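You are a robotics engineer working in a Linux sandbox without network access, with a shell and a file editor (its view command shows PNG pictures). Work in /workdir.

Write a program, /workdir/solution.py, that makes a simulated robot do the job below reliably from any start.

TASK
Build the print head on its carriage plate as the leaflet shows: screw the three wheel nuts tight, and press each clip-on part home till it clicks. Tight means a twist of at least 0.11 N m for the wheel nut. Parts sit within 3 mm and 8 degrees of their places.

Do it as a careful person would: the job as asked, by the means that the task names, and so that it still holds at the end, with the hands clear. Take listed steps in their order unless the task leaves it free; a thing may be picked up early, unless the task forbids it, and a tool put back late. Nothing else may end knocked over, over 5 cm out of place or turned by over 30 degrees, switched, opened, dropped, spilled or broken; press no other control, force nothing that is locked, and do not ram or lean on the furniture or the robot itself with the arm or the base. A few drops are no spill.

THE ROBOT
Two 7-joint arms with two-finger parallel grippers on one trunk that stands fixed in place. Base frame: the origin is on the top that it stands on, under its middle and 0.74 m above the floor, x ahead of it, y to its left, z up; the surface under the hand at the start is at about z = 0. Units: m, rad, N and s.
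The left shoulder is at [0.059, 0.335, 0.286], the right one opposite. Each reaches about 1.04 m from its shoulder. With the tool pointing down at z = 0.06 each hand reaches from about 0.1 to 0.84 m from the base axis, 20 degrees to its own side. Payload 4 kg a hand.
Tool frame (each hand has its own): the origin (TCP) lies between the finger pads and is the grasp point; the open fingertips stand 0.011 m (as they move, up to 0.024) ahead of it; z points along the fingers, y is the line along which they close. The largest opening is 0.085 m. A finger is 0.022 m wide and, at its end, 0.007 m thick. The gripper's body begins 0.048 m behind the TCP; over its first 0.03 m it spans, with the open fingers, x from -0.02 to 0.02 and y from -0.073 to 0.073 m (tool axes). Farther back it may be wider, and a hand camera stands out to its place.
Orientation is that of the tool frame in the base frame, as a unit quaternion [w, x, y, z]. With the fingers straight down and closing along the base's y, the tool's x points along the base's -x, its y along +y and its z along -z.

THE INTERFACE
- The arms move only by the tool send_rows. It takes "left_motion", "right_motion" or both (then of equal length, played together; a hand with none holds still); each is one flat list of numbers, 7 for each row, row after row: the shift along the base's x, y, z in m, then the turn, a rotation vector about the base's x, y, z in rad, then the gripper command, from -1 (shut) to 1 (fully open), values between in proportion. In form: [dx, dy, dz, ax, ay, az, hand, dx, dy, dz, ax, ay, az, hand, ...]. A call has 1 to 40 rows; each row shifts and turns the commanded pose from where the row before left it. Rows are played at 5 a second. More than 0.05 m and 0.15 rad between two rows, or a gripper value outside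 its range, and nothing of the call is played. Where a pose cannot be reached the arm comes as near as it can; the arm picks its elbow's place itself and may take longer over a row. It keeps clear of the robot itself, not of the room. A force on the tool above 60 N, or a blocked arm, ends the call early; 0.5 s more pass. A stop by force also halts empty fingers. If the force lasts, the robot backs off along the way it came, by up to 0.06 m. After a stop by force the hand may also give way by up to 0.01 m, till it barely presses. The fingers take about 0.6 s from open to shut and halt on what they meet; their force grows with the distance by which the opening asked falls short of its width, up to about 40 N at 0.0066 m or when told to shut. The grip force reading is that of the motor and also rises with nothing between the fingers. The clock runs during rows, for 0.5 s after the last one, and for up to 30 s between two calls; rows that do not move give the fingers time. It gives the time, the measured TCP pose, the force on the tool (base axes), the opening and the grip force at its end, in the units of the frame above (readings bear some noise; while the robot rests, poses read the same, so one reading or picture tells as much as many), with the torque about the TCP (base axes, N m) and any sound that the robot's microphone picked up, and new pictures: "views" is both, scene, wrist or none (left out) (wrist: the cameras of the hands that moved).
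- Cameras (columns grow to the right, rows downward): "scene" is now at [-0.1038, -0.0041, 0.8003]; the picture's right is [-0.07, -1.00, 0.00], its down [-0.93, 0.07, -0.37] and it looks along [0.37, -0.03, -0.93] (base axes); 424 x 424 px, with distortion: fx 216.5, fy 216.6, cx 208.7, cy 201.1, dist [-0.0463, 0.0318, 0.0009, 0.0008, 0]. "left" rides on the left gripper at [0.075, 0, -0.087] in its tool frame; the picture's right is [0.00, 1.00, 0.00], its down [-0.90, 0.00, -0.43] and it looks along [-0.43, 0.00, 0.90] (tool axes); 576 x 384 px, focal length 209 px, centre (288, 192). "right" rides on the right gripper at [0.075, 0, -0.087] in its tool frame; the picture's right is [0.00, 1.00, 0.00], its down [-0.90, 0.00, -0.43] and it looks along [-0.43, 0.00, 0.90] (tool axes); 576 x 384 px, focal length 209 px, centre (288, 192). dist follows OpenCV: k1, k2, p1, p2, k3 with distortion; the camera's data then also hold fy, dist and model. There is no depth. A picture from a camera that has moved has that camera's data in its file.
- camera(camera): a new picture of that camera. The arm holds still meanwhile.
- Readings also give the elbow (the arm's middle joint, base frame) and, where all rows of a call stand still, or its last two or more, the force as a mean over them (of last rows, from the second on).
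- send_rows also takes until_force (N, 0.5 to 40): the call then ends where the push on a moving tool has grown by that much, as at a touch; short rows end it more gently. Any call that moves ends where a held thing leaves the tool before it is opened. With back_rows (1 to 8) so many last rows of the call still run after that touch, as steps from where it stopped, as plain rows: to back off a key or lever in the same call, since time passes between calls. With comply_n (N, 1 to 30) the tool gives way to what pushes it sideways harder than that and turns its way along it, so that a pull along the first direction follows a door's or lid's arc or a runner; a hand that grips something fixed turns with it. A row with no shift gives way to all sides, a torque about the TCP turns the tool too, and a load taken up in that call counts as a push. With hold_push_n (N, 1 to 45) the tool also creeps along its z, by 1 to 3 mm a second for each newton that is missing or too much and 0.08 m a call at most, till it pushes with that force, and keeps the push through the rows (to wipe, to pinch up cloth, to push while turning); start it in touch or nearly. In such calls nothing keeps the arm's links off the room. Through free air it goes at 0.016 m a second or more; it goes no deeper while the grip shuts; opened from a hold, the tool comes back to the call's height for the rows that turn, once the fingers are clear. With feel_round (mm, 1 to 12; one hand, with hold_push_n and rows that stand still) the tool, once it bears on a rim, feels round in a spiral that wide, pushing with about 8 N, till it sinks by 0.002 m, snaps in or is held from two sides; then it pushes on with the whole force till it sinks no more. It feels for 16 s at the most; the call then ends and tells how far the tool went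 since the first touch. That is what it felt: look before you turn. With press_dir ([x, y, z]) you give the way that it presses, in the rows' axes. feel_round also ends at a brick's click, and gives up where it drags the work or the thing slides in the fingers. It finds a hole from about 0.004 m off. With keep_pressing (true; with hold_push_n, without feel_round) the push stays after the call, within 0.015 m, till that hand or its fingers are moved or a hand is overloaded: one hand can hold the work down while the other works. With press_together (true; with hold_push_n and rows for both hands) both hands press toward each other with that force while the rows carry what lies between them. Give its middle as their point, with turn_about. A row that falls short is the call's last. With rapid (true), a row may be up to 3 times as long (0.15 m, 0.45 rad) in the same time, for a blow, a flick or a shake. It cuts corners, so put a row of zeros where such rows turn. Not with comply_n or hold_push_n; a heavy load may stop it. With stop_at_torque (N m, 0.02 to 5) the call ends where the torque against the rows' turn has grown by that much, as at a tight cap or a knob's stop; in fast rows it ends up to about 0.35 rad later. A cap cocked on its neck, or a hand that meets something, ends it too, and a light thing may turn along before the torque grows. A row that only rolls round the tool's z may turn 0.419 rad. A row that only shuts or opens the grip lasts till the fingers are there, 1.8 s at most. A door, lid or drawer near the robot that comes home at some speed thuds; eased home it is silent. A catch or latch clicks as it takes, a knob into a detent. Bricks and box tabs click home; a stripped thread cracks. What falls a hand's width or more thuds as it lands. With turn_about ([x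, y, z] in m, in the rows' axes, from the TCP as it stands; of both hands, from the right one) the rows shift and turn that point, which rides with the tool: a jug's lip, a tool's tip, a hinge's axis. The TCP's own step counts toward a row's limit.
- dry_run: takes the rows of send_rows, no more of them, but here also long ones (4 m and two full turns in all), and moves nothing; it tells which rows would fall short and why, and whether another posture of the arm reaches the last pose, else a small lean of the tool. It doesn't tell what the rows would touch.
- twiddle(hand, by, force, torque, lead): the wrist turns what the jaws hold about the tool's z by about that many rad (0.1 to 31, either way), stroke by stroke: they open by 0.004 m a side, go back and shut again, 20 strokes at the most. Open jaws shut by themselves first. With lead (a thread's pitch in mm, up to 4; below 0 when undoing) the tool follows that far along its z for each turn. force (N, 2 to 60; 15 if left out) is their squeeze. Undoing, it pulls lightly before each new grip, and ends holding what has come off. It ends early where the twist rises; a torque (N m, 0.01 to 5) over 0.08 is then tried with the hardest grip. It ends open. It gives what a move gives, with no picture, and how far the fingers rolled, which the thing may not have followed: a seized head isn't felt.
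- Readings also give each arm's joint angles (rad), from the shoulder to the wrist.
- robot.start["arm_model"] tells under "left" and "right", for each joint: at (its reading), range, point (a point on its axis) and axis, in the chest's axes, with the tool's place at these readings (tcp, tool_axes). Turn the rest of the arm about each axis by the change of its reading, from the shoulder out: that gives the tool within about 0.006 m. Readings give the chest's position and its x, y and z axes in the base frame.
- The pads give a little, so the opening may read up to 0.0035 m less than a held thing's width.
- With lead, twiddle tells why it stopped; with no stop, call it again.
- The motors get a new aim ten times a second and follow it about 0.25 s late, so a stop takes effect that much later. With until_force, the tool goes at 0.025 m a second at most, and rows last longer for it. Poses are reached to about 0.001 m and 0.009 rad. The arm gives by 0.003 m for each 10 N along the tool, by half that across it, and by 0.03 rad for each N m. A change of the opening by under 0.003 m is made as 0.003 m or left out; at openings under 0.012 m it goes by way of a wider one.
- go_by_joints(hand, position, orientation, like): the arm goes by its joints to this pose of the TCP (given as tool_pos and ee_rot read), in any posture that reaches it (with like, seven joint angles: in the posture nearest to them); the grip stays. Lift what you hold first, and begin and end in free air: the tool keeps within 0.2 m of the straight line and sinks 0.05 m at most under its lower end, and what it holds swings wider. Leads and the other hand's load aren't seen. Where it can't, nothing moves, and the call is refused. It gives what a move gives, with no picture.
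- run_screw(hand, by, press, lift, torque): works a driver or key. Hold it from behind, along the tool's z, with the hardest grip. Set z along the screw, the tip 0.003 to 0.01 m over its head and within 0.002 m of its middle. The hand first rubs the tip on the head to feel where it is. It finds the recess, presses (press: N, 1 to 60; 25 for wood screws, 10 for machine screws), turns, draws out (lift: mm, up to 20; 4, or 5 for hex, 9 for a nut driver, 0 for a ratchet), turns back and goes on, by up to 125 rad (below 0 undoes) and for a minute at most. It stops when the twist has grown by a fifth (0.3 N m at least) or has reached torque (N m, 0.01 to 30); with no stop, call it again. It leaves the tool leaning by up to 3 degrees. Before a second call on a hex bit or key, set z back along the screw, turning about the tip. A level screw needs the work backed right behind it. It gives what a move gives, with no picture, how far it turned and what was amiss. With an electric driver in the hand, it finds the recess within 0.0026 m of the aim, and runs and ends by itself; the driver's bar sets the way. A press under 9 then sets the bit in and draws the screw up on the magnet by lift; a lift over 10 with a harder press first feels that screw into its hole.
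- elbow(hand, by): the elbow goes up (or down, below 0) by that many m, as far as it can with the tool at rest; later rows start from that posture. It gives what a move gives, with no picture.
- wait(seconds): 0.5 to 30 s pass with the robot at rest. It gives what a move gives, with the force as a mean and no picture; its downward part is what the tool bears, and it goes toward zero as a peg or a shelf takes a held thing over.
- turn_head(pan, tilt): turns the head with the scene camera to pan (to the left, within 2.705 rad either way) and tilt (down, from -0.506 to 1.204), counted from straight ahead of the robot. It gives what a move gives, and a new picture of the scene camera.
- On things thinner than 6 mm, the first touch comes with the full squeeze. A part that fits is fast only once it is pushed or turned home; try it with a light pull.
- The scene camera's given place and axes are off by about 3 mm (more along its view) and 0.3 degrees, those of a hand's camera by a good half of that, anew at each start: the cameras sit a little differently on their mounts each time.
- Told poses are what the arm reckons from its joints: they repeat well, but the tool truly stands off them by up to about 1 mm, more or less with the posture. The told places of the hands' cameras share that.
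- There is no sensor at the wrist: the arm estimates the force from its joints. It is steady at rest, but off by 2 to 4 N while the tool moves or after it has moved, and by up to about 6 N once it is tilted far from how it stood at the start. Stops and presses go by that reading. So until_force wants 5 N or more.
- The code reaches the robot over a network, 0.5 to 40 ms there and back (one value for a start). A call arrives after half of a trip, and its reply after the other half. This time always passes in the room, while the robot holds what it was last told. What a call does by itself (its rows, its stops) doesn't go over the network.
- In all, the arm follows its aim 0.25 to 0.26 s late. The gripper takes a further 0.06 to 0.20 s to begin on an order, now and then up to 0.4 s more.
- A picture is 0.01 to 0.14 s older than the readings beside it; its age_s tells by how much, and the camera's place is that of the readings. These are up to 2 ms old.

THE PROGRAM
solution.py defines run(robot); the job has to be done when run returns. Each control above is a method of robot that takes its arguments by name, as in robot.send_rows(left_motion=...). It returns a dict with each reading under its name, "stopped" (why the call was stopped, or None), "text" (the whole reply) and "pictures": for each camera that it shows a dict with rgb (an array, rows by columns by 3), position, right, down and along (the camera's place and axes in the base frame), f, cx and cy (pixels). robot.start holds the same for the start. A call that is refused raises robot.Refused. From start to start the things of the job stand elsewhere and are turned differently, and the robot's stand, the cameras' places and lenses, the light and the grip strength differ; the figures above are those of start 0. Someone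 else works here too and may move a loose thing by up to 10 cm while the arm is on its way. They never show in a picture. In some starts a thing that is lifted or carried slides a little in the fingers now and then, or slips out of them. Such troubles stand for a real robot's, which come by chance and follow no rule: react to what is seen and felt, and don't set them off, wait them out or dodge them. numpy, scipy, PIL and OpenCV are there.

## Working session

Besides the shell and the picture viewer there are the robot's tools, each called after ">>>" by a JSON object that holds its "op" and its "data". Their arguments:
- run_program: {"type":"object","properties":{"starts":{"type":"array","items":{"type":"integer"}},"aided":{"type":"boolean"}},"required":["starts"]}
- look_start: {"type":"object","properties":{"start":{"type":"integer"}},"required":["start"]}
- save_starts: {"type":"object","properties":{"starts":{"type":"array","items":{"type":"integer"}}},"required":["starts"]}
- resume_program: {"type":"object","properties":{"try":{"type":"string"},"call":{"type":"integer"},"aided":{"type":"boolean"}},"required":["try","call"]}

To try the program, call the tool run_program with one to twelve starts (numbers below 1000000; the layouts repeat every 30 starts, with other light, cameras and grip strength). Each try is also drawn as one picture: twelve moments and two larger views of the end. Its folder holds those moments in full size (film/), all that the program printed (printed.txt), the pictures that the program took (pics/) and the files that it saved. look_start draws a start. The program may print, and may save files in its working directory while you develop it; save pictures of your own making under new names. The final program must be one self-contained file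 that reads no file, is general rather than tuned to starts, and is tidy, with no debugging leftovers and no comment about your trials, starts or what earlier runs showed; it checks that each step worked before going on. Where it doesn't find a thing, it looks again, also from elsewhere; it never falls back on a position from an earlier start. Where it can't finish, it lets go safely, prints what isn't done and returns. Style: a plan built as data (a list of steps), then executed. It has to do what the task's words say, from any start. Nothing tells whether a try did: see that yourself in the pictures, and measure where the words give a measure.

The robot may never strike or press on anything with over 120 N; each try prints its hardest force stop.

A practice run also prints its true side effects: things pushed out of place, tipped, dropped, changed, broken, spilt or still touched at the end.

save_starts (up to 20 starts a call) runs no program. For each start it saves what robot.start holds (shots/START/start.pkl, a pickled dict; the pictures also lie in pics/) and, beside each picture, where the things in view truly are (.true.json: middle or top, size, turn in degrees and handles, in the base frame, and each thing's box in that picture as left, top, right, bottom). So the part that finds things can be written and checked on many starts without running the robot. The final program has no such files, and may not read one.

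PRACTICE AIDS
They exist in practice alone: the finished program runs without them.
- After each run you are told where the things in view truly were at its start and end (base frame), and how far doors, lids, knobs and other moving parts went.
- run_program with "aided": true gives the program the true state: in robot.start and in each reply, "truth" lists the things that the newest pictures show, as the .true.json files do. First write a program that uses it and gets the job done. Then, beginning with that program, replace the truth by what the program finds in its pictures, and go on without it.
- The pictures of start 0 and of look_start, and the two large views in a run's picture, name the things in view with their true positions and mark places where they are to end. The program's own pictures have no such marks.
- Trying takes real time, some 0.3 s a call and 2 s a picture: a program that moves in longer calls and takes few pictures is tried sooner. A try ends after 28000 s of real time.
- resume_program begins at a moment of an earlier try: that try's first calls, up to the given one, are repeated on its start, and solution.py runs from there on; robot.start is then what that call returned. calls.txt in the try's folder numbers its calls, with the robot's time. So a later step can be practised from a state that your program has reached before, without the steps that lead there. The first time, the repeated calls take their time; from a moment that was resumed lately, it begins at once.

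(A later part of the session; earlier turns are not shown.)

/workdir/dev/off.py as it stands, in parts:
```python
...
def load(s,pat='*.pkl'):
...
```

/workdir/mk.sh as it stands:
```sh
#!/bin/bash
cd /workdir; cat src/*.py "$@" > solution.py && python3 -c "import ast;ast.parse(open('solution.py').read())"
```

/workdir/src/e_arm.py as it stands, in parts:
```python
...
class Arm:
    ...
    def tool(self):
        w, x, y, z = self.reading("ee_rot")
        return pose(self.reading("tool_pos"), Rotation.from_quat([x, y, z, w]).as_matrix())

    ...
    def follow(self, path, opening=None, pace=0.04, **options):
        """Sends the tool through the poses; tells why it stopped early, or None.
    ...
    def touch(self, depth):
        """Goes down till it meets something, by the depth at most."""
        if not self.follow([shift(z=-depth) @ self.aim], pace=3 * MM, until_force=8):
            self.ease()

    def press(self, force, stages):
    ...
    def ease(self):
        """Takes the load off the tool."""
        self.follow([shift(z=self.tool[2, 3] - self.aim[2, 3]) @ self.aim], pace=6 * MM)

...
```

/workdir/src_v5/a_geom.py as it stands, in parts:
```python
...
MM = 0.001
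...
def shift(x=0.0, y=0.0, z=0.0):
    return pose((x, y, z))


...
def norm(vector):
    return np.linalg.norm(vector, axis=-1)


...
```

```bash
cd /workdir; cat > dev/q1.py <<'E'
import pickle,sys,numpy as np
np.set_printoptions(precision=2,suppress=True,linewidth=200)
st,calls=pickle.load(open(f'runs/{sys.argv[1]}/calls.pkl','rb'))
a,b=int(sys.argv[2]),int(sys.argv[3])
for i in range(a,b):
    n,k,d=calls[i]
    if n!='send_rows': print(i+1,n); continue
    side='left' if 'left_motion' in k else 'right'
    r=np.array(k[side+'_motion']).reshape(-1,7)
    print(i+1,len(r),'cmd',r[:,:3].sum(0)*1e3,'rot',r[:,3:6].sum(0)*1e3,'pos',np.array(d[side+'_tool_pos'])*1e3,'F',np.array(d[side+'_ft_force']),(d['stopped'] or '')[:150])
E
python3 dev/q1.py 021_start78 248 270; python3 dev/q1.py 021_start78 329 345
```

```text
249 4 cmd [ 0.    0.   72.19] rot [0. 0. 0.] pos [ 165.6 -109.   105.5] F [-1.7  0.1 -1.7] 
250 23 cmd [114.8  113.67 -23.1 ] rot [   -6.86    29.2  -1241.76] pos [280.9   5.   82.2] F [-2.1 -1.  -2.8] 
251 camera
252 1 cmd [-1.06 -0.61 -3.03] rot [ 0.12 -0.6   2.04] pos [280.1   3.8  79. ] F [-1.2 -0.7 -2.1] 
253 10 cmd [  0.   0. -30.] rot [0. 0. 0.] pos [280.7   4.3  68.5] F [ 0.6  0.9 -0.8] stopped in row 6 (left hand): the force on the tool changed by as much as was asked; the commanded pose now lies on the row's line, as far along as th
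254 1 cmd [-1.89  0.11 10.56] rot [-1.37 -3.01 -0.37] pos [278.2   4.5  78.7] F [-1.4  0.8 -0.4] 
255 10 cmd [  0.   0. -30.] rot [0. 0. 0.] pos [278.4   4.1  68.4] F [-1.7 -1.6  0.1] stopped in row 6 (left hand): the force on the tool changed by as much as was asked; the commanded pose now lies on the row's line, as far along as th
256 1 cmd [ 2.01  0.32 10.66] rot [0.61 5.   1.63] pos [280.    4.   78.6] F [-2.3 -1.2 -2.5] 
257 10 cmd [  0.   0. -30.] rot [0. 0. 0.] pos [280.8   4.2  68.3] F [-2.7 -2.1  0.4] stopped in row 6 (left hand): the force on the tool changed by as much as was asked; the commanded pose now lies on the row's line, as far along as th
258 1 cmd [-1.19  1.41 10.76] rot [-1.38 -1.01 -0.37] pos [279.    5.7  79.6] F [-0.5  0.  -1.3] 
259 10 cmd [  0.   0. -30.] rot [0. 0. 0.] pos [278.3   4.5  68.3] F [-1.8 -0.9 -0.3] stopped in row 6 (left hand): the force on the tool changed by as much as was asked; the commanded pose now lies on the row's line, as far along as th
260 1 cmd [ 1.32 -1.29 10.76] rot [8.61 3.02 1.63] pos [280.8   4.7  78.8] F [-0.9 -2.1 -1.9] 
261 10 cmd [  0.   0. -30.] rot [0. 0. 0.] pos [280.7   4.4  68.2] F [-1.8  0.7 -1.1] stopped in row 6 (left hand): the force on the tool changed by as much as was asked; the commanded pose now lies on the row's line, as far along as th
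262 1 cmd [-2.69  0.01 10.86] rot [-3.38 -1.01  1.63] pos [277.9   4.6  79.4] F [-1.3 -0.8 -1.7] 
263 10 cmd [  0.   0. -30.] rot [0. 0. 0.] pos [277.8   4.1  68.1] F [-0.1 -2.7 -0.3] stopped in row 7 (left hand): the force on the tool changed by as much as was asked; the commanded pose now lies on the row's line, as far along as th
264 1 cmd [ 3.41  0.32 10.96] rot [-3.38 -1.01  1.63] pos [281.5   4.5  79.4] F [ 0.1 -0.8 -2.1] 
265 10 cmd [  0.   0. -30.] rot [0. 0. 0.] pos [281.4   4.5  68.1] F [-2.5 -0.4  0.4] stopped in row 5 (left hand): the force on the tool changed by as much as was asked; the commanded pose now lies on the row's line, as far along as th
266 1 cmd [-4.39 -0.1  10.96] rot [-1.38 -1.01 -6.37] pos [276.8   4.6  78.7] F [-0.8 -0.7 -0.5] 
267 10 cmd [  0.   0. -30.] rot [0. 0. 0.] pos [277.3   4.5  68.2] F [-2.2 -2.6 -0.2] stopped in row 6 (left hand): the force on the tool changed by as much as was asked; the commanded pose now lies on the row's line, as far along as th
268 1 cmd [ 4.91 -0.07 10.86] rot [-1.38 -1.01  1.63] pos [281.1   4.7  79.7] F [-1.1 -0.4 -0.7] 
269 10 cmd [  0.   0. -30.] rot [0. 0. 0.] pos [281.6   4.8  68.3] F [-0.6  0.6  1.3] stopped in row 6 (left hand): the force on the tool changed by as much as was asked; the commanded pose now lies on the row's line, as far along as th
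270 2 cmd [ 0.    0.   36.83] rot [0. 0. 0.] pos [282.    4.2 105.3] F [-1.6 -0.5 -1.5] 
330 camera
331 1 cmd [-1.23  0.16 -2.67] rot [ 0.21 -0.32  1.85] pos [300.3   5.4  75.9] F [-0.3 -0.3 -2. ] 
332 5 cmd [  0.   0. -13.] rot [0. 0. 0.] pos [300.7   5.3  73.3] F [-0.5 -0.6 -1.4] stopped in row 4 (right hand): the force on the tool changed by as much as was asked; the commanded pose now lies on the row's line, as far along as t
333 4 cmd [ 0.   0.  -9.5] rot [0. 0. 0.] pos [300.7   5.4  73.2] F [-3.6 -5.1 18.3] 
334 2 cmd [0.  0.  9.4] rot [0. 0. 0.] pos [300.7   5.4  73.3] F [-0.6 -0.5 -1.5] 
335 1 cmd [ 0.38 -0.36  2.61] rot [ 0.94 -1.43  3.28] pos [300.8   4.2  75.1] F [-1.2 -0.9 -2. ] 
336 5 cmd [  0.   0. -13.] rot [0. 0. 0.] pos [301.3   4.8  69.2] F [-0.8 -1.3 -1.1] stopped in row 4 (right hand): the force on the tool changed by as much as was asked; the commanded pose now lies on the row's line, as far along as t
337 4 cmd [ 0.   0.  -9.5] rot [0. 0. 0.] pos [301.3   5.   68.9] F [-2.2 -5.7 17.8] 
338 2 cmd [0.  0.  9.2] rot [0. 0. 0.] pos [301.2   5.   69.1] F [ 0.5 -1.9  0.5] 
339 1 cmd [-1.8   0.12  6.89] rot [ 0.94 -1.03  3.28] pos [299.    5.   75.3] F [-1.  -0.4 -2.8] 
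340 5 cmd [  0.   0. -13.] rot [0. 0. 0.] pos [299.5   5.2  73.2] F [-0.8 -0.4 -2.8] stopped in row 4 (right hand): the force on the tool changed by as much as was asked; the commanded pose now lies on the row's line, as far along as t
341 4 cmd [ 0.   0.  -9.5] rot [0. 0. 0.] pos [299.6   5.3  73.2] F [-3.8 -3.  16.4] 
342 2 cmd [0.  0.  9.5] rot [0. 0. 0.] pos [299.5   4.2  73. ] F [-0.5 -0.4 -3.3] 
343 1 cmd [ 0.78 -1.23  2.68] rot [ 0.94  0.57 -6.72] pos [299.4   4.1  75.5] F [-0.7 -0.3 -2.7] 
344 5 cmd [  0.   0. -13.] rot [0. 0. 0.] pos [299.9   3.8  73.3] F [-1.5 -0.3 -2. ] stopped in row 4 (right hand): the force on the tool changed by as much as was asked; the commanded pose now lies on the row's line, as far along as t
345 4 cmd [ 0.   0.  -9.5] rot [0. 0. 0.] pos [299.9   3.9  73.2] F [-4.5 -4.7 17.9] 
```

```bash
cd /workdir; python3 - <<'E'
import pickle,collections,re,glob
c=collections.Counter()
for f in glob.glob('runs/02*/calls.pkl'):
    st,calls=pickle.load(open(f,'rb'))
    for n,k,d in calls:
        if isinstance(d,dict) and d.get('stopped'): c[re.sub(r'[\d.]+','#',d['stopped']).replace('left hand','H').replace('right hand','H')]+=1
for k,v in c.most_common(): print(v,k)
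E
```

```text
273 stopped in row # (H): the force on the tool changed by as much as was asked; the commanded pose now lies on the row's line, as far along as the tool got
48 the twist at the wrist rose to the torque asked for
24 stopped in row # (H): the held thing left the tool; the commanded pose is now the measured one
1 stopped in row # (H): the force on the tool passed its limit at # N (the readings are from after the stop); the commanded pose is now the measured one
```

```bash
cd /workdir; cat > dev/q2.py <<'E'
import pickle,sys,glob,numpy as np
np.set_printoptions(precision=2,suppress=True,linewidth=200)
for model in ('line','measured'):
    res=[]
    for f in sorted(glob.glob(f'runs/{sys.argv[1]}*/calls.pkl')):
        st,calls=pickle.load(open(f,'rb'))
        cmd={s:np.array(st[s+'_tool_pos']) for s in ('left','right')}; age={'left':99,'right':99}
        for i,(n,k,d) in enumerate(calls):
            if n=='camera' or not isinstance(d,dict): continue
            if n!='send_rows':
                s=k['hand']; cmd[s]=np.array(d[s+'_tool_pos']); age[s]=99; continue
            s='left' if 'left_motion' in k else 'right'
            r=np.array(k[s+'_motion']).reshape(-1,7); p=np.array(d[s+'_tool_pos'])
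            if d['stopped'] and "row's line" in d['stopped'] and model=='line':
                row=int(d['stopped'].split('row ')[1].split()[0])
                a=cmd[s]+r[:row-1,:3].sum(0); u=r[row-1,:3]/np.linalg.norm(r[row-1,:3]); cmd[s]=a+u*((p-a)@u); age[s]=0
            elif d['stopped']: cmd[s]=p; age[s]=0 if "row's line" in d['stopped'] else 99
            else:
                cmd[s]=cmd[s]+r[:,:3].sum(0); age[s]+=1
                if age[s]<8 and np.linalg.norm(r[:,:3].sum(0))>.002 and abs(d[s+'_ft_force'][2])<5: res.append((p-cmd[s])*1e3)
    res=np.array(res); print(model,len(res),'mean',res.mean(0),'rms',np.sqrt((res**2).mean(0)),'p95',np.percentile(abs(res),95,axis=0))
E
python3 dev/q2.py 02
```

```text
line 727 mean [ 0.16 -0.05 -0.02] rms [2.92 1.58 0.51] p95 [3.54 2.86 0.95]
measured 727 mean [-0.14 -0.04 -0.02] rms [2.42 0.81 0.51] p95 [1.05 1.17 0.95]
```

```bash
cd /workdir; cat > dev/q2.py <<'E'
import pickle,sys,glob,numpy as np
np.set_printoptions(precision=2,suppress=True,linewidth=200)
X=[];Y=[]
for f in sorted(glob.glob(f'runs/{sys.argv[1]}*/calls.pkl')):
    st,calls=pickle.load(open(f,'rb'))
    for side in ('left','right'):
        cmd=np.array(st[side+'_tool_pos']); seq=[]
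        for i,(n,k,d) in enumerate(calls):
            if n=='camera' or not isinstance(d,dict): continue
            if n!='send_rows':
                if k['hand']==side: cmd=np.array(d[side+'_tool_pos']); seq.append(('reset',cmd*0))
                continue
            if side+'_motion' not in k: continue
            r=np.array(k[side+'_motion']).reshape(-1,7); p=np.array(d[side+'_tool_pos'])
            if d['stopped'] and "row's line" in d['stopped']:
                row=int(d['stopped'].split('row ')[1].split()[0])
                a=cmd+r[:row-1,:3].sum(0); u=r[row-1,:3]/np.linalg.norm(r[row-1,:3]); cmd=a+u*((p-a)@u); seq.append(('line',(p-cmd)*1e3))
            elif d['stopped']: cmd=p; seq.append(('reset',p*0))
            else:
                cmd=cmd+r[:,:3].sum(0)
                if np.linalg.norm(r[:,:3].sum(0))>.002 and abs(d[side+'_ft_force'][2])<5: seq.append(('free',(p-cmd)*1e3))
        for i,(w,e) in enumerate(seq):
            if w!='line': continue
            b=[];a=[]
            for w2,e2 in seq[:i][::-1]:
                if w2!='free': break
                b.append(e2)
            for w2,e2 in seq[i+1:]:
                if w2!='free': break
                a.append(e2)
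            if len(b)>=3 and len(a)>=2:
                b=np.median(b[:6],0); a=np.median(a[1:6],0); X+=list((e-b)[:2]); Y+=list((a-b)[:2])
X=np.array(X);Y=np.array(Y); ok=(abs(X)<3)&(abs(Y)<3); print(len(X),ok.sum(),np.polyfit(X[ok],Y[ok],1),X[ok].std(),Y[ok].std(),(Y-X)[ok].std())
E
python3 dev/q2.py 02;python3 dev/q2.py 01[789]
```

```text
240 240 [0.45 0.  ] 0.3571385875287881 0.4474319330176441 0.4625294316452477
348 348 [ 0.67 -0.05] 0.3559658273647933 0.5198611832654639 0.476840151244589
```

```bash
cd /workdir; cat > dev/q3.py <<'E'
import pickle,sys,glob,numpy as np
np.set_printoptions(precision=1,suppress=True,linewidth=200)
st,calls=pickle.load(open(f'runs/{sys.argv[1]}/calls.pkl','rb')); side=sys.argv[2]
cmd=np.array(st[side+'_tool_pos']); out=[]
for i,(n,k,d) in enumerate(calls):
    if n=='camera' or not isinstance(d,dict): continue
    if n!='send_rows':
        if k['hand']==side: cmd=np.array(d[side+'_tool_pos']); out.append(f'{i+1}:RESET')
        continue
    if side+'_motion' not in k: continue
    r=np.array(k[side+'_motion']).reshape(-1,7); p=np.array(d[side+'_tool_pos']); t=''
    if d['stopped'] and "row's line" in d['stopped']:
        row=int(d['stopped'].split('row ')[1].split()[0])
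        a=cmd+r[:row-1,:3].sum(0); u=r[row-1,:3]/np.linalg.norm(r[row-1,:3]); cmd=a+u*((p-a)@u); t='L'
    elif d['stopped']: cmd=p; t='M'
    else: cmd=cmd+r[:,:3].sum(0)
    e=(p-cmd)*1e3
    if int(sys.argv[3])<=i+1<=int(sys.argv[4]): out.append(f'{i+1}{t}:{e[0]:.1f},{e[1]:.1f}')
print(' '.join(out))
E
python3 dev/q3.py 021_start76 left 240 350; python3 dev/q3.py 021_start76 right 440 530;  python3 dev/q3.py 021_start78 right 300 400; python3 dev/q3.py 021_start78 left 20 130
```

```text
1:RESET 191:RESET 192:RESET 193:RESET 194:RESET 214:RESET 215:RESET 216:RESET 217:RESET 241:-0.9,0.0 242:-0.9,0.1 244:-0.5,0.2 245L:-0.5,0.4 246:-0.5,0.4 247:-0.7,-0.3 248:RESET 249:RESET 250:RESET 251:RESET 252:0.0,0.0 253:0.5,1.2 254:0.2,1.3 255L:0.1,1.4 256:0.2,0.7 257:0.1,0.8 259:-0.2,0.8 260:0.3,0.5 262:0.3,0.5 263:0.4,0.7 264:0.6,0.7 265:0.5,0.6 266:0.2,0.6 267:1.2,0.9 268:0.6,0.7 270:0.5,0.6 271:0.3,1.2 273:0.3,1.1 275:-0.1,1.2 276:0.2,1.0 278:0.5,1.2 279L:0.9,1.4 280:0.6,1.3 281:0.4,1.4 282:-0.1,1.4 283L:1.2,1.5 284:1.0,1.3 285:1.1,1.3 286:0.1,0.6 287L:0.6,2.0 288:0.6,1.5 289:0.7,1.7 290:0.5,0.6 291L:1.4,1.0 292:1.0,0.8 293:0.8,0.8 294:0.4,1.2 295L:1.0,2.2 296:0.9,2.0 297:0.8,2.1 298:0.4,0.3 299L:0.7,1.0 300:0.7,1.0 301:0.9,1.2 302:0.8,1.2 303L:0.2,1.7 304:0.0,1.6 305:0.1,1.6 306:0.8,1.5 307L:0.5,1.0 308:0.2,0.7 309:0.4,0.7 310:0.6,0.9 311L:0.8,0.9 312:1.2,0.9 313:0.0,0.7 314:0.1,1.1 315:0.4,1.0 316L:0.0,0.9 317:1.0,1.0 318:0.4,0.1 319:0.9,-0.1 321:0.3,-0.6 323:1.0,-0.0 325:0.6,-0.7 327:-0.4,0.2 328:-0.3,-0.2 329:-0.3,-0.1 331:-0.5,0.2 333:0.1,0.0 334:-0.2,0.2 336:-0.4,0.3 337L:-0.1,0.3 338:0.0,-0.1 339:-0.2,-0.1 340:-0.4,-0.2 341:-0.4,0.2 342:-0.5,0.2 343L:-0.0,0.1 344:-0.2,-0.1 345:0.1,-0.5 346:0.3,0.1 347M:0.0,0.0 348:-0.4,0.0 349:0.7,-0.0
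2:RESET 440:1.0,2.1 441:0.9,1.7 442:0.0,2.4 444:0.1,0.9 446:0.3,1.3 448:-0.3,1.9 450:0.1,2.3 451:-0.1,2.7 453:-0.2,2.4 455:-0.4,2.0 456:0.1,2.6 458:-0.7,2.9 459L:0.0,3.0 460:-0.1,3.1 461:-0.1,3.0 462:-1.2,3.0 463L:0.3,2.7 464:0.4,3.5 465:0.3,2.6 466:-0.4,2.6 467L:-0.4,2.4 468:-0.3,2.9 469:-0.3,2.9 470:-0.4,2.2 471L:-0.4,2.1 472:-0.5,2.3 473:-0.5,2.2 474:0.1,2.9 475L:-0.0,3.1 476:-0.0,3.6 477:-0.0,3.1 478:-0.4,1.9 479L:-0.0,2.4 480:-0.8,2.7 481:-0.3,2.6 482:-0.5,2.9 483L:-0.2,3.2 484:0.5,3.3 485:-0.7,3.1 486:-0.0,2.5 487L:-0.3,3.3 488:-0.5,3.1 489:-0.4,2.9 490:-0.0,2.2 491L:-0.1,2.2 492:0.2,2.6 493:0.1,2.7 494:-0.1,2.6 495:-0.3,1.8 496:-0.3,2.2 497:-0.3,2.2 498:-0.3,2.2 499:-0.3,1.9 501:-1.0,1.7 503:-1.3,2.6 505:-0.4,2.6 507:-0.3,2.5 508:0.0,2.1 510:0.0,2.2 512:-0.6,2.3 513:0.1,2.4 515:0.2,2.4 516L:-0.1,2.3 517:-0.0,2.7 518:-0.0,2.1 519:-0.0,1.9 520:-0.2,2.6 521:-0.2,2.6 522L:0.4,2.8 523:0.4,3.0 524:0.1,3.0 525:0.2,2.7 526M:0.0,0.0 527:0.4,-0.9 529:0.6,-0.8 530:0.4,-1.1
2:RESET 300:1.1,1.7 302:1.1,1.5 304:0.4,1.4 306:1.3,2.0 307:1.0,1.3 309:1.5,2.0 310:1.1,1.5 311:1.8,1.3 312:1.6,1.5 313:1.5,1.4 314:2.2,1.7 315:2.6,2.2 317:2.8,2.2 319:3.6,1.4 321:2.9,1.6 323:3.7,2.2 324:3.5,2.4 326:3.6,2.3 328:3.7,1.7 329:3.7,1.0 331:3.5,2.0 332L:3.9,1.9 333:3.9,2.0 334:3.9,2.0 335:3.6,1.2 336L:4.1,1.8 337:4.1,2.0 338:4.0,2.0 339:3.6,1.9 340L:4.1,2.1 341:4.2,2.2 342:4.1,1.1 343:3.3,2.2 344L:3.8,1.9 345:3.8,2.0 346:3.8,2.0 347:3.3,1.6 348L:3.4,2.1 349:3.4,2.2 350:3.4,2.2 351:3.7,1.1 352L:3.8,1.7 353:3.9,2.0 354:3.8,1.8 355:3.2,1.0 356L:3.7,1.5 357:3.7,1.6 358:3.8,1.5 359:3.6,0.9 360L:4.0,2.0 361:4.1,2.0 362:3.9,1.2 363:3.2,1.4 364L:3.2,2.0 365:3.3,2.1 366:3.3,2.1 367:3.4,1.8 368:3.7,1.1 369:3.8,1.2 370:3.7,1.2 371:3.6,1.1 372:4.6,0.9 374:4.8,1.2 376:4.0,1.5 378:4.0,2.2 380:3.5,2.0 381:3.6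,2.1 383:3.7,2.0 385:3.9,1.7 386:3.3,1.4 388:3.1,1.3 389L:3.2,1.4 390:3.5,1.6 391:3.6,1.6 392:3.4,1.2 393:3.3,1.1 394:3.2,1.2 395L:4.1,2.0 396:4.0,2.1 397:4.1,4.3 398M:0.0,0.0 399:-0.2,-0.1 400:0.3,-0.4
1:RESET 31:-0.6,-1.4 33:-0.3,-1.4 35:-0.8,-2.0 37:-1.1,-1.3 69:-0.3,-1.4 71:-0.9,-1.6 73:-1.0,-1.6 75:-0.4,-0.6 77:-0.2,-1.0 78:-0.4,-0.8 80:-0.4,-0.7 81:-0.1,-0.7 82:0.7,-0.7 83:1.2,-0.4 84:1.2,-0.3 85:0.5,-1.1 86:0.1,0.0 88:0.4,-0.3 89:-0.2,-0.4 91:0.9,-0.3 93:1.0,-0.0 94:0.5,0.1 96:0.4,-0.2 97L:0.5,-0.0 98:0.5,-0.0 99:0.2,0.3 101:-0.2,0.2 103:0.5,0.5 104:-0.1,0.5 106:-0.1,0.6 108:0.5,0.4 109:0.9,0.1 111:-0.2,-0.1 112L:0.1,0.3 113:0.1,0.3 114:-0.1,0.1 116:0.3,0.4 118:0.4,0.2 119:-0.2,0.6 121:-0.2,0.6 123:-0.1,0.6 124:-0.0,-0.2 126:0.0,-0.8 127L:0.2,-0.4 128:0.2,-0.4 129:0.2,-0.5 169:RESET 170:RESET 171:RESET 172:RESET 192:RESET 193:RESET 194:RESET 195:RESET 215:RESET 216:RESET 217:RESET 218:RESET
```

```bash
cd /workdir; cp -r src src_v6; python3 - <<'E'
p='src/e_arm.py'; s=open(p).read()
old='''        """Goes down till it meets something, by the depth at most."""
        if not self.follow([shift(z=-depth) @ self.aim], pace=3 * MM, until_force=8):
            self.ease()
'''
new='''        """Goes down till it meets something, by the depth at most. The commanded pose stays on that line."""
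        line = self.aim
        if self.follow([shift(z=-depth) @ line], pace=3 * MM, until_force=8):
            self.aim = shift(z=self.tool[2, 3] - line[2, 3]) @ line
        else:
            self.ease()
'''
assert s.count(old)==1; open(p,'w').write(s.replace(old,new))
E
./mk.sh dev/log.py
```

```text
(no output)
```

>>> {"op": "run_program", "data": {"starts": [81,82,84,86], "aided": true}}

```text
start 81: the program ran to its end; ended at 1383 s after 511 calls; force stops 0; side effects: none; picture: runs/022_start81/film.png
truly, at the start (base frame, m): wheel spacer middle [0.317, 0.09, 0.014], turned 12.0 degrees; carriage wheel middle [0.318, 0.035, 0.014], turned -90.0 degrees; wheel spacer middle [0.23, 0.09, 0.014], turned 105.0 degrees; carriage wheel middle [0.085, 0.073, 0.005], turned -63.0 degrees; wheel spacer middle [0.27, 0.279, 0.005], turned 11.0 degrees; carriage wheel middle [0.365, 0.04, 0.014], turned 108.0 degrees; hot end middle [0.156, -0.235, 0.011], turned -174.0 degrees; wheel nut middle [0.435, 0.18, 0.016], turned 52.0 degrees; wheel nut middle [0.332, 0.224, 0.016], turned -54.0 degrees; wheel nut middle [0.303, 0.167, 0.016], turned -6.0 degrees; hot end saddle middle [0.269, -0.23, 0.025], turned -90.0 degrees; fan shroud middle [0.333, -0.222, 0.028], turned -73.0 degrees; hot end fan middle [0.351, -0.3, 0.014], turned 75.0 degrees; fan guard middle [0.298, -0.387, 0.014], turned 161.0 degrees; bed probe middle [0.279, 0.2, 0.017], turned -90.0 degrees; part blower middle [0.4, -0.372, 0.016], turned 145.0 degrees
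truly, at the end (base frame, m): carriage wheel middle [0.376, -0.06, 0.028], turned -89.0 degrees; wheel spacer middle [0.377, -0.13, 0.018], turned 105.0 degrees; carriage wheel middle [0.337, -0.095, 0.028], turned -41.0 degrees; wheel spacer middle [0.337, -0.095, 0.018], turned 28.0 degrees; carriage wheel middle [0.377, -0.13, 0.028], turned 90.0 degrees; hot end middle [0.279, -0.095, 0.031], turned -90.0 degrees; wheel nut middle [0.377, -0.06, 0.041], turned 25.0 degrees; wheel nut middle [0.377, -0.13, 0.041], turned -94.0 degrees; wheel nut middle [0.337, -0.095, 0.041], turned -74.0 degrees; hot end saddle middle [0.281, -0.095, 0.029], turned -90.0 degrees; hot end clamp middle [0.302, -0.095, 0.046], turned 90.0 degrees; fan shroud middle [0.276, -0.095, 0.032], turned -90.0 degrees; hot end fan middle [0.276, -0.095, 0.052], turned 89.0 degrees; fan guard middle [0.276, -0.095, 0.056], turned -91.0 degrees; bed probe middle [0.27, -0.045, 0.021], turned -90.0 degrees; part blower middle [0.27, -0.14, 0.02], turned -89.0 degrees
The print head is built.
sim 1382s real 1903s cpu 79s rss 444 calls 511 ['the guard is not between the fingers', 'the guard is not where it was', 'slid belt grip', 'no mount belt grip']

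start 82: the program ran to its end; ended at 1333 s after 501 calls; force stops 0; side effects: none; picture: runs/022_start82/film.png
truly, at the start (base frame, m): carriage wheel middle [0.318, 0.135, 0.014], turned -90.0 degrees; wheel spacer middle [0.243, 0.21, 0.014], turned 149.0 degrees; carriage wheel middle [0.318, 0.19, 0.014], turned -90.0 degrees; wheel spacer middle [0.26, 0.318, 0.014], turned -24.0 degrees; carriage wheel middle [0.355, 0.24, 0.014], turned -92.0 degrees; hot end middle [0.278, -0.202, 0.02], turned 108.0 degrees; wheel nut middle [0.424, 0.327, 0.016], turned 114.0 degrees; wheel nut middle [0.292, 0.274, 0.016], turned 35.0 degrees; wheel nut middle [0.435, 0.255, 0.016], turned -153.0 degrees; hot end saddle middle [0.269, -0.13, 0.025], turned -90.0 degrees; hot end clamp middle [0.233, -0.321, 0.015], turned -112.0 degrees; fan shroud middle [0.35, -0.137, 0.028], turned 43.0 degrees; hot end fan middle [0.358, -0.205, 0.014], turned 117.0 degrees; fan guard middle [0.31, -0.286, 0.014], turned 177.0 degrees; bed probe middle [0.374, 0.296, 0.017], turned -54.0 degrees; part blower middle [0.376, -0.271, 0.016], turned -163.0 degrees
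truly, at the end (base frame, m): carriage wheel middle [0.377, 0.04, 0.028], turned -99.0 degrees; carriage wheel middle [0.377, -0.03, 0.028], turned -163.0 degrees; carriage wheel middle [0.336, 0.005, 0.028], turned -107.0 degrees; hot end middle [0.279, 0.005, 0.031], turned -90.0 degrees; wheel nut middle [0.377, -0.03, 0.041], turned 69.0 degrees; wheel nut middle [0.337, 0.005, 0.041], turned 13.0 degrees; wheel nut middle [0.377, 0.04, 0.041], turned -179.0 degrees; hot end saddle middle [0.281, 0.005, 0.029], turned -90.0 degrees; hot end clamp middle [0.302, 0.005, 0.046], turned -90.0 degrees; fan shroud middle [0.276, 0.005, 0.032], turned 90.0 degrees; hot end fan middle [0.276, 0.005, 0.052], turned 180.0 degrees; fan guard middle [0.276, 0.005, 0.056], turned -90.0 degrees; bed probe middle [0.27, 0.055, 0.021], turned -90.0 degrees; part blower middle [0.27, -0.04, 0.02], turned -91.0 degrees; belt grip middle [0.335, 0.061, 0.021], turned 90.0 degrees; belt grip middle [0.335, -0.051, 0.021], turned -90.0 degrees
The print head is built.
sim 1333s real 1862s cpu 45s rss 443 calls 501 ['the wheel is not between the fingers', 'the wheel is not where it was']

start 84: the program ran to its end; ended at 1493 s after 531 calls; force stops 0; side effects: none; picture: runs/022_start84/film.png
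truly, at the start (base frame, m): carriage wheel middle [0.318, 0.135, 0.014], turned -90.0 degrees; wheel spacer middle [0.258, 0.219, 0.014], turned -42.0 degrees; carriage wheel middle [0.308, 0.222, 0.014], turned 48.0 degrees; carriage wheel middle [0.354, 0.334, 0.014], turned 101.0 degrees; hot end middle [0.117, -0.197, 0.011], turned 83.0 degrees; wheel nut middle [0.378, 0.135, 0.016], turned -90.0 degrees; wheel nut middle [0.465, 0.288, 0.016], turned 97.0 degrees; wheel nut middle [0.356, 0.185, 0.016], turned -141.0 degrees; hot end saddle middle [0.13, -0.125, 0.016], turned -73.0 degrees; hot end clamp middle [0.193, -0.284, 0.006], turned -100.0 degrees; fan shroud middle [0.305, -0.145, 0.028], turned 43.0 degrees; hot end fan middle [0.384, -0.124, 0.014], turned 148.0 degrees; fan guard middle [0.321, -0.259, 0.014], turned 6.0 degrees; bed probe middle [0.411, 0.317, 0.017], turned 65.0 degrees; part blower middle [0.405, -0.275, 0.016], turned -90.0 degrees; belt grip middle [0.452, 0.155, 0.017], turned -68.0 degrees
truly, at the end (base frame, m): wheel spacer middle [0.376, 0.041, 0.018], turned 61.0 degrees; carriage wheel middle [0.376, 0.041, 0.028], turned -102.0 degrees; carriage wheel middle [0.336, 0.005, 0.028], turned 19.0 degrees; wheel spacer middle [0.336, 0.006, 0.018], turned -37.0 degrees; wheel nut middle [0.377, 0.041, 0.041], turned -102.0 degrees; wheel nut middle [0.337, 0.006, 0.041], turned 117.0 degrees; wheel nut middle [0.377, -0.029, 0.041], turned -155.0 degrees; hot end saddle middle [0.281, 0.006, 0.029], turned -90.0 degrees; fan shroud middle [0.276, 0.006, 0.032], turned 90.0 degrees; fan guard middle [0.276, 0.006, 0.056], turned 180.0 degrees; bed probe middle [0.27, 0.056, 0.021], turned -90.0 degrees; part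 blower middle [0.27, -0.04, 0.02], turned -90.0 degrees; belt grip middle [0.335, 0.062, 0.021], turned -90.0 degrees; belt grip middle [0.335, -0.05, 0.021], turned -90.0 degrees; yellow filament refill middle [0.653, -0.525, 0.075], turned -95.0 degrees; purple filament refill middle [0.653, -0.525, 0.025], turned -87.0 degrees
The print head is built.
sim 1493s real 2064s cpu 124s rss 443 calls 531 ['missing belt grip', 'the clamp is not between the fingers', 'the clamp is not where it was', 'slid guard', 'no mount guard']

start 86: the program ran to its end; ended at 1261 s after 454 calls; force stops 0; side effects: none; picture: runs/022_start86/film.png
truly, at the start (base frame, m): carriage wheel middle [0.318, 0.135, 0.014], turned -90.0 degrees; wheel spacer middle [0.27, 0.226, 0.014], turned -40.0 degrees; carriage wheel middle [0.227, 0.211, 0.014], turned -82.0 degrees; carriage wheel middle [0.345, 0.38, 0.005], turned 112.0 degrees; hot end middle [0.266, -0.177, 0.02], turned -97.0 degrees; wheel nut middle [0.391, 0.347, 0.016], turned -165.0 degrees; wheel nut middle [0.374, 0.28, 0.016], turned 60.0 degrees; wheel nut middle [0.291, 0.281, 0.016], turned 106.0 degrees; hot end saddle middle [0.274, -0.108, 0.025], turned -92.0 degrees; hot end clamp middle [0.268, -0.311, 0.015], turned -180.0 degrees; fan shroud middle [0.458, -0.221, 0.028], turned -11.0 degrees; hot end fan middle [0.446, -0.287, 0.014], turned 89.0 degrees; fan guard middle [0.328, -0.275, 0.014], turned -82.0 degrees; bed probe middle [0.438, 0.281, 0.017], turned 24.0 degrees; part blower middle [0.382, -0.302, 0.016], turned 5.0 degrees; belt grip middle [0.471, 0.04, 0.017], turned -77.0 degrees
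truly, at the end (base frame, m): wheel spacer middle [0.376, -0.031, 0.018], turned -113.0 degrees; carriage wheel middle [0.336, 0.005, 0.028], turned -79.0 degrees; wheel spacer middle [0.336, 0.005, 0.018], turned -29.0 degrees; carriage wheel middle [0.376, -0.03, 0.028], turned 23.0 degrees; wheel nut middle [0.376, -0.03, 0.041], turned 113.0 degrees; wheel nut middle [0.336, 0.005, 0.041], turned 70.0 degrees; hot end saddle middle [0.28, 0.005, 0.029], turned -90.0 degrees; fan shroud middle [0.275, 0.005, 0.032], turned -90.0 degrees; fan guard middle [0.275, 0.005, 0.056], turned 0.0 degrees; bed probe middle [0.269, 0.055, 0.021], turned -90.0 degrees; part blower middle [0.27, -0.041, 0.02], turned -90.0 degrees; belt grip middle [0.335, -0.051, 0.021], turned -90.0 degrees; belt grip middle [0.334, 0.061, 0.021], turned -90.0 degrees; yellow filament refill middle [0.653, -0.525, 0.075], turned -95.0 degrees; purple filament refill middle [0.653, -0.525, 0.025], turned -87.0 degrees; spiral vase middle [0.683, 0.47, 0.035], turned 90.0 degrees
The print head is built.
sim 1261s real 1863s cpu 44s rss 444 calls 454 []
```

```bash
cd /workdir; for d in runs/01[45789]_* runs/02*; do echo -n "$(basename $d): "; grep -h '!!' $d/log.txt | sed 's/.*!! //' | sort | uniq -c | awk '{$1=$1};1' | tr '\n' ';' | cut -c1-220; echo; done
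```

```text
014_start10: 1 the fingers have not closed squarely on the probe;1 the probe has slipped out of the fingers;1 the spacer is not between the fingers;1 the spacer is not where it was;1 the wheel has slipped out of the fingers;

014_start14: 1 no mount wheel;1 slid wheel;1 the nut has slipped out of the fingers;

014_start23: 10 the spacer is not between the fingers;

014_start27: 1 feel;1 no mount hot end;

015_start15: 1 no mount nut;1 slid nut;

015_start17: 1 the spacer is not between the fingers;1 the spacer is not where it was;

015_start19: 1 the spacer is not between the fingers;1 the spacer is not where it was;

015_start23: 1 the fan has slipped out of the fingers;1 the fingers have not closed squarely on the spacer;1 the hand is stopped short of the spacer;1 the nut has slipped out of the fingers;1 the spacer is not where it was;

015_start25: 1 no mount hot end;1 no mount saddle;1 slid hot end;1 the fan has slipped out of the fingers;1 the spacer is not between the fingers;1 the spacer is not where it was;1 the wheel has slipped out of the fingers;

015_start28: 
015_start29: 1 the saddle is not where it was;1 the wheel has slipped out of the fingers;

015_start3: 
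017_start17: 1 no mount blower;1 no mount hot end;1 no mount shroud;1 slid blower;1 the wheel is not between the fingers;1 the wheel is not where it was;

017_start19: 1 the blower has slipped out of the fingers;1 the hot end is not where it was;2 the probe has slipped out of the fingers;1 the wheel is not between the fingers;

017_start3: 1 the nut is not between the fingers;1 the nut is not where it was;

017_start4: 1 no mount hot end;1 no mount wheel;1 slid wheel;

018_start55: 1 no mount blower;1 no mount clamp;1 slid blower;1 slid clamp;

018_start60: 
018_start67: 
018_start68: 1 no mount nut;1 no mount saddle;1 slid nut;1 the guard has slipped out of the fingers;

019_start61: 14 the clamp is not where it was;1 the hot end has slipped out of the fingers;1 the wheel is not between the fingers;1 the wheel is not where it was;

019_start62: 2 no mount guard;1 no mount hot end;2 slid guard;1 slid hot end;

019_start65: 1 missing spacer;1 the hot end has slipped out of the fingers;1 the nut has slipped out of the fingers;1 the wheel has slipped out of the fingers;

019_start66: 
020_start69: 
020_start71: 
020_start72: 1 no mount guard;1 no mount nut;1 slid guard;1 slid nut;1 the wheel is not between the fingers;1 the wheel is not where it was;

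020_start91: 
021_start73: 1 the clamp is not between the fingers;1 the clamp is not where it was;

021_start76: 1 no mount guard;1 no mount saddle;

021_start78: 1 no mount clamp;1 no mount hot end;1 the wheel is not where it was;

021_start80: 
022_start81: 1 no mount belt grip;1 slid belt grip;1 the guard is not between the fingers;1 the guard is not where it was;

022_start82: 1 the wheel is not between the fingers;1 the wheel is not where it was;

022_start84: 1 missing belt grip;1 no mount guard;1 slid guard;1 the clamp is not between the fingers;1 the clamp is not where it was;

022_start86: 
```

```bash
cd /workdir; sed -n 1,32p runs/022_start84/log.txt | cut -c1-170; grep -n -A14 'look_for belt' runs/022_start84/log.txt | cut -c1-200; grep -n -B8 -A16 '!! slid' runs/022_start84/log.txt | cut -c1-170;  grep -n -B8 -A8 '!! slid' runs/022_start81/log.txt | cut -c1-170
```

```text
[0 0s c1] swing left [-0.1   0.3  -0.62  1.73  0.19  1.17  2.57]
[1 7s c1] swing right [-0.47  0.55 -1.12  1.47  0.49  1.43  2.48]
[2 14s c1] survey 0
[36 75s c21] board left [318.02   3.6   13.    -0.05  -0.04 -90.14] trim [-1.56 -2.66  1.71 -0.79  0.29  0.05]
[36 75s c21] board right [317.66   4.78  13.    -0.02   0.01 -90.11] trim [ 0.14 -0.32 -0.13 -0.06 -0.13 -0.07]
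[36 75s c21] found saddle [ 133.45 -123.54   15.7 ] up [-0.  0.  1.] score 0.50
[36 75s c21] found guard [ 321.81 -259.37   13.21] up [-0. -0.  1.] score 0.69
[36 75s c21] found probe [410.33 315.73  16.23] up [-0.  0.  1.] score 0.58
[36 75s c21] found nut [377.9  133.97  15.92] up [-0.  0.  1.] score 0.69
[36 75s c21] found nut [355.51 182.35  15.85] up [0. 0. 1.] score 0.68
[36 75s c21] found nut [464.58 285.96  15.89] up [0. 0. 1.] score 0.59
[36 75s c21] found blower [ 404.75 -276.23   15.37] up [-0. -0.  1.] score 0.65
[36 75s c21] found fan [ 383.4  -124.66   13.85] up [0. 0. 1.] score 0.71
[36 75s c21] found clamp [ 192.87 -283.64    5.34] up [-0. -1.  0.] score 0.54
[36 75s c21] found hot end [ 116.52 -200.87   11.08] up [0. 0. 1.] score 0.41
[36 75s c21] found spacer [173.88 -36.84   4.92] up [-0. -0.  1.] score 0.86
[36 75s c21] found spacer [257.39 217.61  13.98] up [0. 0. 1.] score 0.68
[36 75s c21] found spacer [165.31 244.04   5.01] up [-0. -0.  1.] score 0.61
[36 75s c21] found wheel [318.06 134.16  13.99] up [-0.  0.  1.] score 0.72
[36 75s c21] found wheel [307.53 218.82  13.94] up [-0. -0.  1.] score 0.48
[36 75s c21] found wheel [353.62 333.08  14.  ] up [-0. -0.  1.] score 0.46
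[36 75s c21] found shroud [ 305.02 -144.86   27.64] up [-0. -0.  1.] score 0.51
[36 75s c21] !! missing belt grip
[36 75s c21] ===== 0 spacer
[38 94s c22] examined spacer [173.16 -37.77   5.  ] up [-0.  0.  1.] score 0.88 moved 1.2 | truth off [-0.84 -1.77 -0.  ] yaw 0 tilt 0
[38 94s c22] take left direct cost 0.7 lean 0 slide -0.0 depth 3.0 w 12 open 24
[40 99s c22]   lower True [-0.27  0.97 -0.84] turn [ 0.23 -0.03 -0.09]
[41 99s c22]   take look 0.80 area 478
[43 100s c22]   hold [-0.53  0.59 -0.  ] y 0.59 agree 0.73/79 like 0.61
[44 101s c22]   width 0.012 joints [ 1.24  0.48 -0.04  2.01  0.03  0.65 -1.03]
[46 104s c22]   hold [ 0.02 -0.11  0.  ] y 0.48 agree 0.66/77 like 0.52
[46 104s c22]   seat [-0.2   0.09 -0.   -0.   -0.    0.04]
289:[448 1288s c57] look_for belt grip
290-[448 1288s c57] survey 0
291-[469 1317s c58]   now ['belt grip [508.51  85.85   7.69] up [-0. -0.  1.] score 0.59 PROPPED', 'belt grip [452.11 153.55  16.59] up [-0.  0.  1.] score 0.49 PROPPED']
292-[478 1358s c77] looked around 4
293-[478 1358s c83] examined belt grip [451.91 153.96  16.37] up [-0.  0.  1.] score 0.45 moved 0.5 
294-[478 1358s c83] take left direct cost 0.7 lean 0 slide -0.0 depth 2.0 w 15 open 27
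295-[480 1369s c83]   lower True [ 0.89  0.24 -0.76] turn [-0.1   0.07 -0.21]
296-[481 1369s c83]   take look 0.16 area 1071
297-[483 1370s c83]   hold [ 0.18 -0.82  0.01] y -0.82 agree 0.68/133 like 0.15
298-[484 1371s c83]   width 0.0148 joints [ 0.85  0.61  0.64  1.88 -0.48  0.81 -1.92]
299-[486 1374s c83]   hold [-0.19  0.12  0.01] y -0.7 agree 0.64/133 like 0.18
300-[486 1374s c83]   seat [-1.96 -0.22 -0.    0.   -0.   -0.07]
301-[488 1376s c83]   touch rel [-0.3   0.11  0.01] F [-0.7 -1.  -4.2] clicks 4 w 0.0148
302-[490 1379s c83] ===== 18 belt grip
303-[499 1420s c101] looked around 4
236-[366 1136s c51] looked around 4
237-[366 1136s c52] examined guard [ 321.07 -259.28   13.28] up [0. 0. 1.] score 0.90 moved 0.7 | truth off [ 0.07 -0.28 -0.72] yaw -0 tilt 0
238-[366 1136s c52] take right direct cost 1.7 lean -0 slide 0.0 depth 2.5 w 36 open 48
239-[368 1143s c52]   lower True [-0.46 -0.31  0.39] turn [ 0.26 -0.07 -0.17]
240-[369 1143s c52]   take look 0.70 area 3418
241-[371 1144s c52]   hold [-0.08 -0.16  0.  ] y -0.16 agree 0.70/111 like 0.67
242-[372 1146s c52]   width 0.0356 joints [-0.3   0.4  -0.71  2.34  0.51  0.55  0.87]
243-[374 1149s c52]   hold [ 1.46 -0.71  0.  ] y -0.88 agree 0.50/128 like 0.41
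244:[374 1149s c52] !! slid guard
245-[374 1149s c52] !! no mount guard
246-[374 1149s c52] set down
247-[377 1156s c52]   lower True [ 0.63 -0.22  0.07] turn [-0.25 -0.07 -0.14]
248-[379 1159s c52]   at guard [ 398.31 -156.75   13.35] up [-0.  0.  1.] score 0.30
249-[387 1174s c53] looked around 4
250-[387 1174s c54] examined guard [ 397.36 -157.44   13.31] up [0. 0. 1.] score 0.91 moved 1.2 | truth off [ 0.36 -0.44 -0.69] yaw -0 tilt 0
251-[387 1174s c54] take right direct cost 0.7 lean 0 slide 0.0 depth 2.5 w 36 open 48
252-[389 1180s c54]   lower True [-0.06 -0.86  0.27] turn [ 0.07 -0.09 -0.19]
253-[390 1180s c54]   take look 0.62 area 3404
254-[392 1182s c54]   hold [0.09 0.3  0.  ] y 0.3 agree 0.58/111 like 0.59
255-[393 1183s c54]   width 0.0356 joints [ 0.74  0.48  0.37  2.04 -0.28  0.66 -2.17]
256-[395 1189s c54]   hold [-0.9  -0.12  0.  ] y 0.18 agree 0.60/110 like 0.55
257-[395 1189s c54]   seat [-0.6   0.45 -0.   -0.    0.   -0.09]
258-[397 1192s c54]   touch rel [-0.2   0.41  1.  ] F [-0.5  0.2  2.2] clicks 2 w 0.0356
259-[399 1194s c54]   press 25 peak 19.6 rel [-0.3   0.41  0.9 ] F [-0.3  0.2  3.4] clicks 2 w 0.0356
260-[403 1199s c54]   touch rel [-2.    0.41  7.4 ] F [-0.2  0.7  2.5] clicks 2 w 0.0213
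294-[457 1306s c77] looked around 4
295-[457 1306s c78] examined belt grip [411.68 106.81  16.42] up [-0. -0.  1.] score 0.40 moved 0.1 
296-[457 1306s c78] take left direct cost 0.7 lean -0 slide -0.0 depth 2.0 w 15 open 27
297-[459 1313s c78]   lower True [-0.89  0.48 -0.81] turn [-0.16  0.32 -0.2 ]
298-[460 1313s c78]   take look 0.15 area 1067
299-[462 1314s c78]   hold [-0.23 -0.28  0.  ] y -0.28 agree 0.69/108 like 0.15
300-[463 1315s c78]   width 0.0149 joints [ 0.27  0.57 -0.41  1.9   0.34  0.73  2.11]
301-[465 1319s c78]   hold [1.45 0.08 0.  ] y -0.2 agree 0.50/112 like 0.07
302:[465 1319s c78] !! slid belt grip
303-[465 1319s c78] !! no mount belt grip
304-[465 1319s c78] set down
305-[468 1326s c78]   lower True [-0.51 -0.69  0.2 ] turn [-0.03  0.16  0.08]
306-[470 1328s c78]   at belt grip [376.92 105.08  16.5 ] up [ 0. -0.  1.] score 0.30
307-[472 1329s c79] examined belt grip [376.89 106.19  16.49] up [-0.  0.  1.] score 0.46 moved 1.1 
308-[472 1329s c79] take left direct cost 0.2 lean 0 slide 0.0 depth 2.0 w 15 open 27
309-[474 1333s c79]   lower True [0.41 0.41 0.02] turn [-0.    0.01 -0.12]
310-[475 1333s c79]   take look 0.12 area 1053
```

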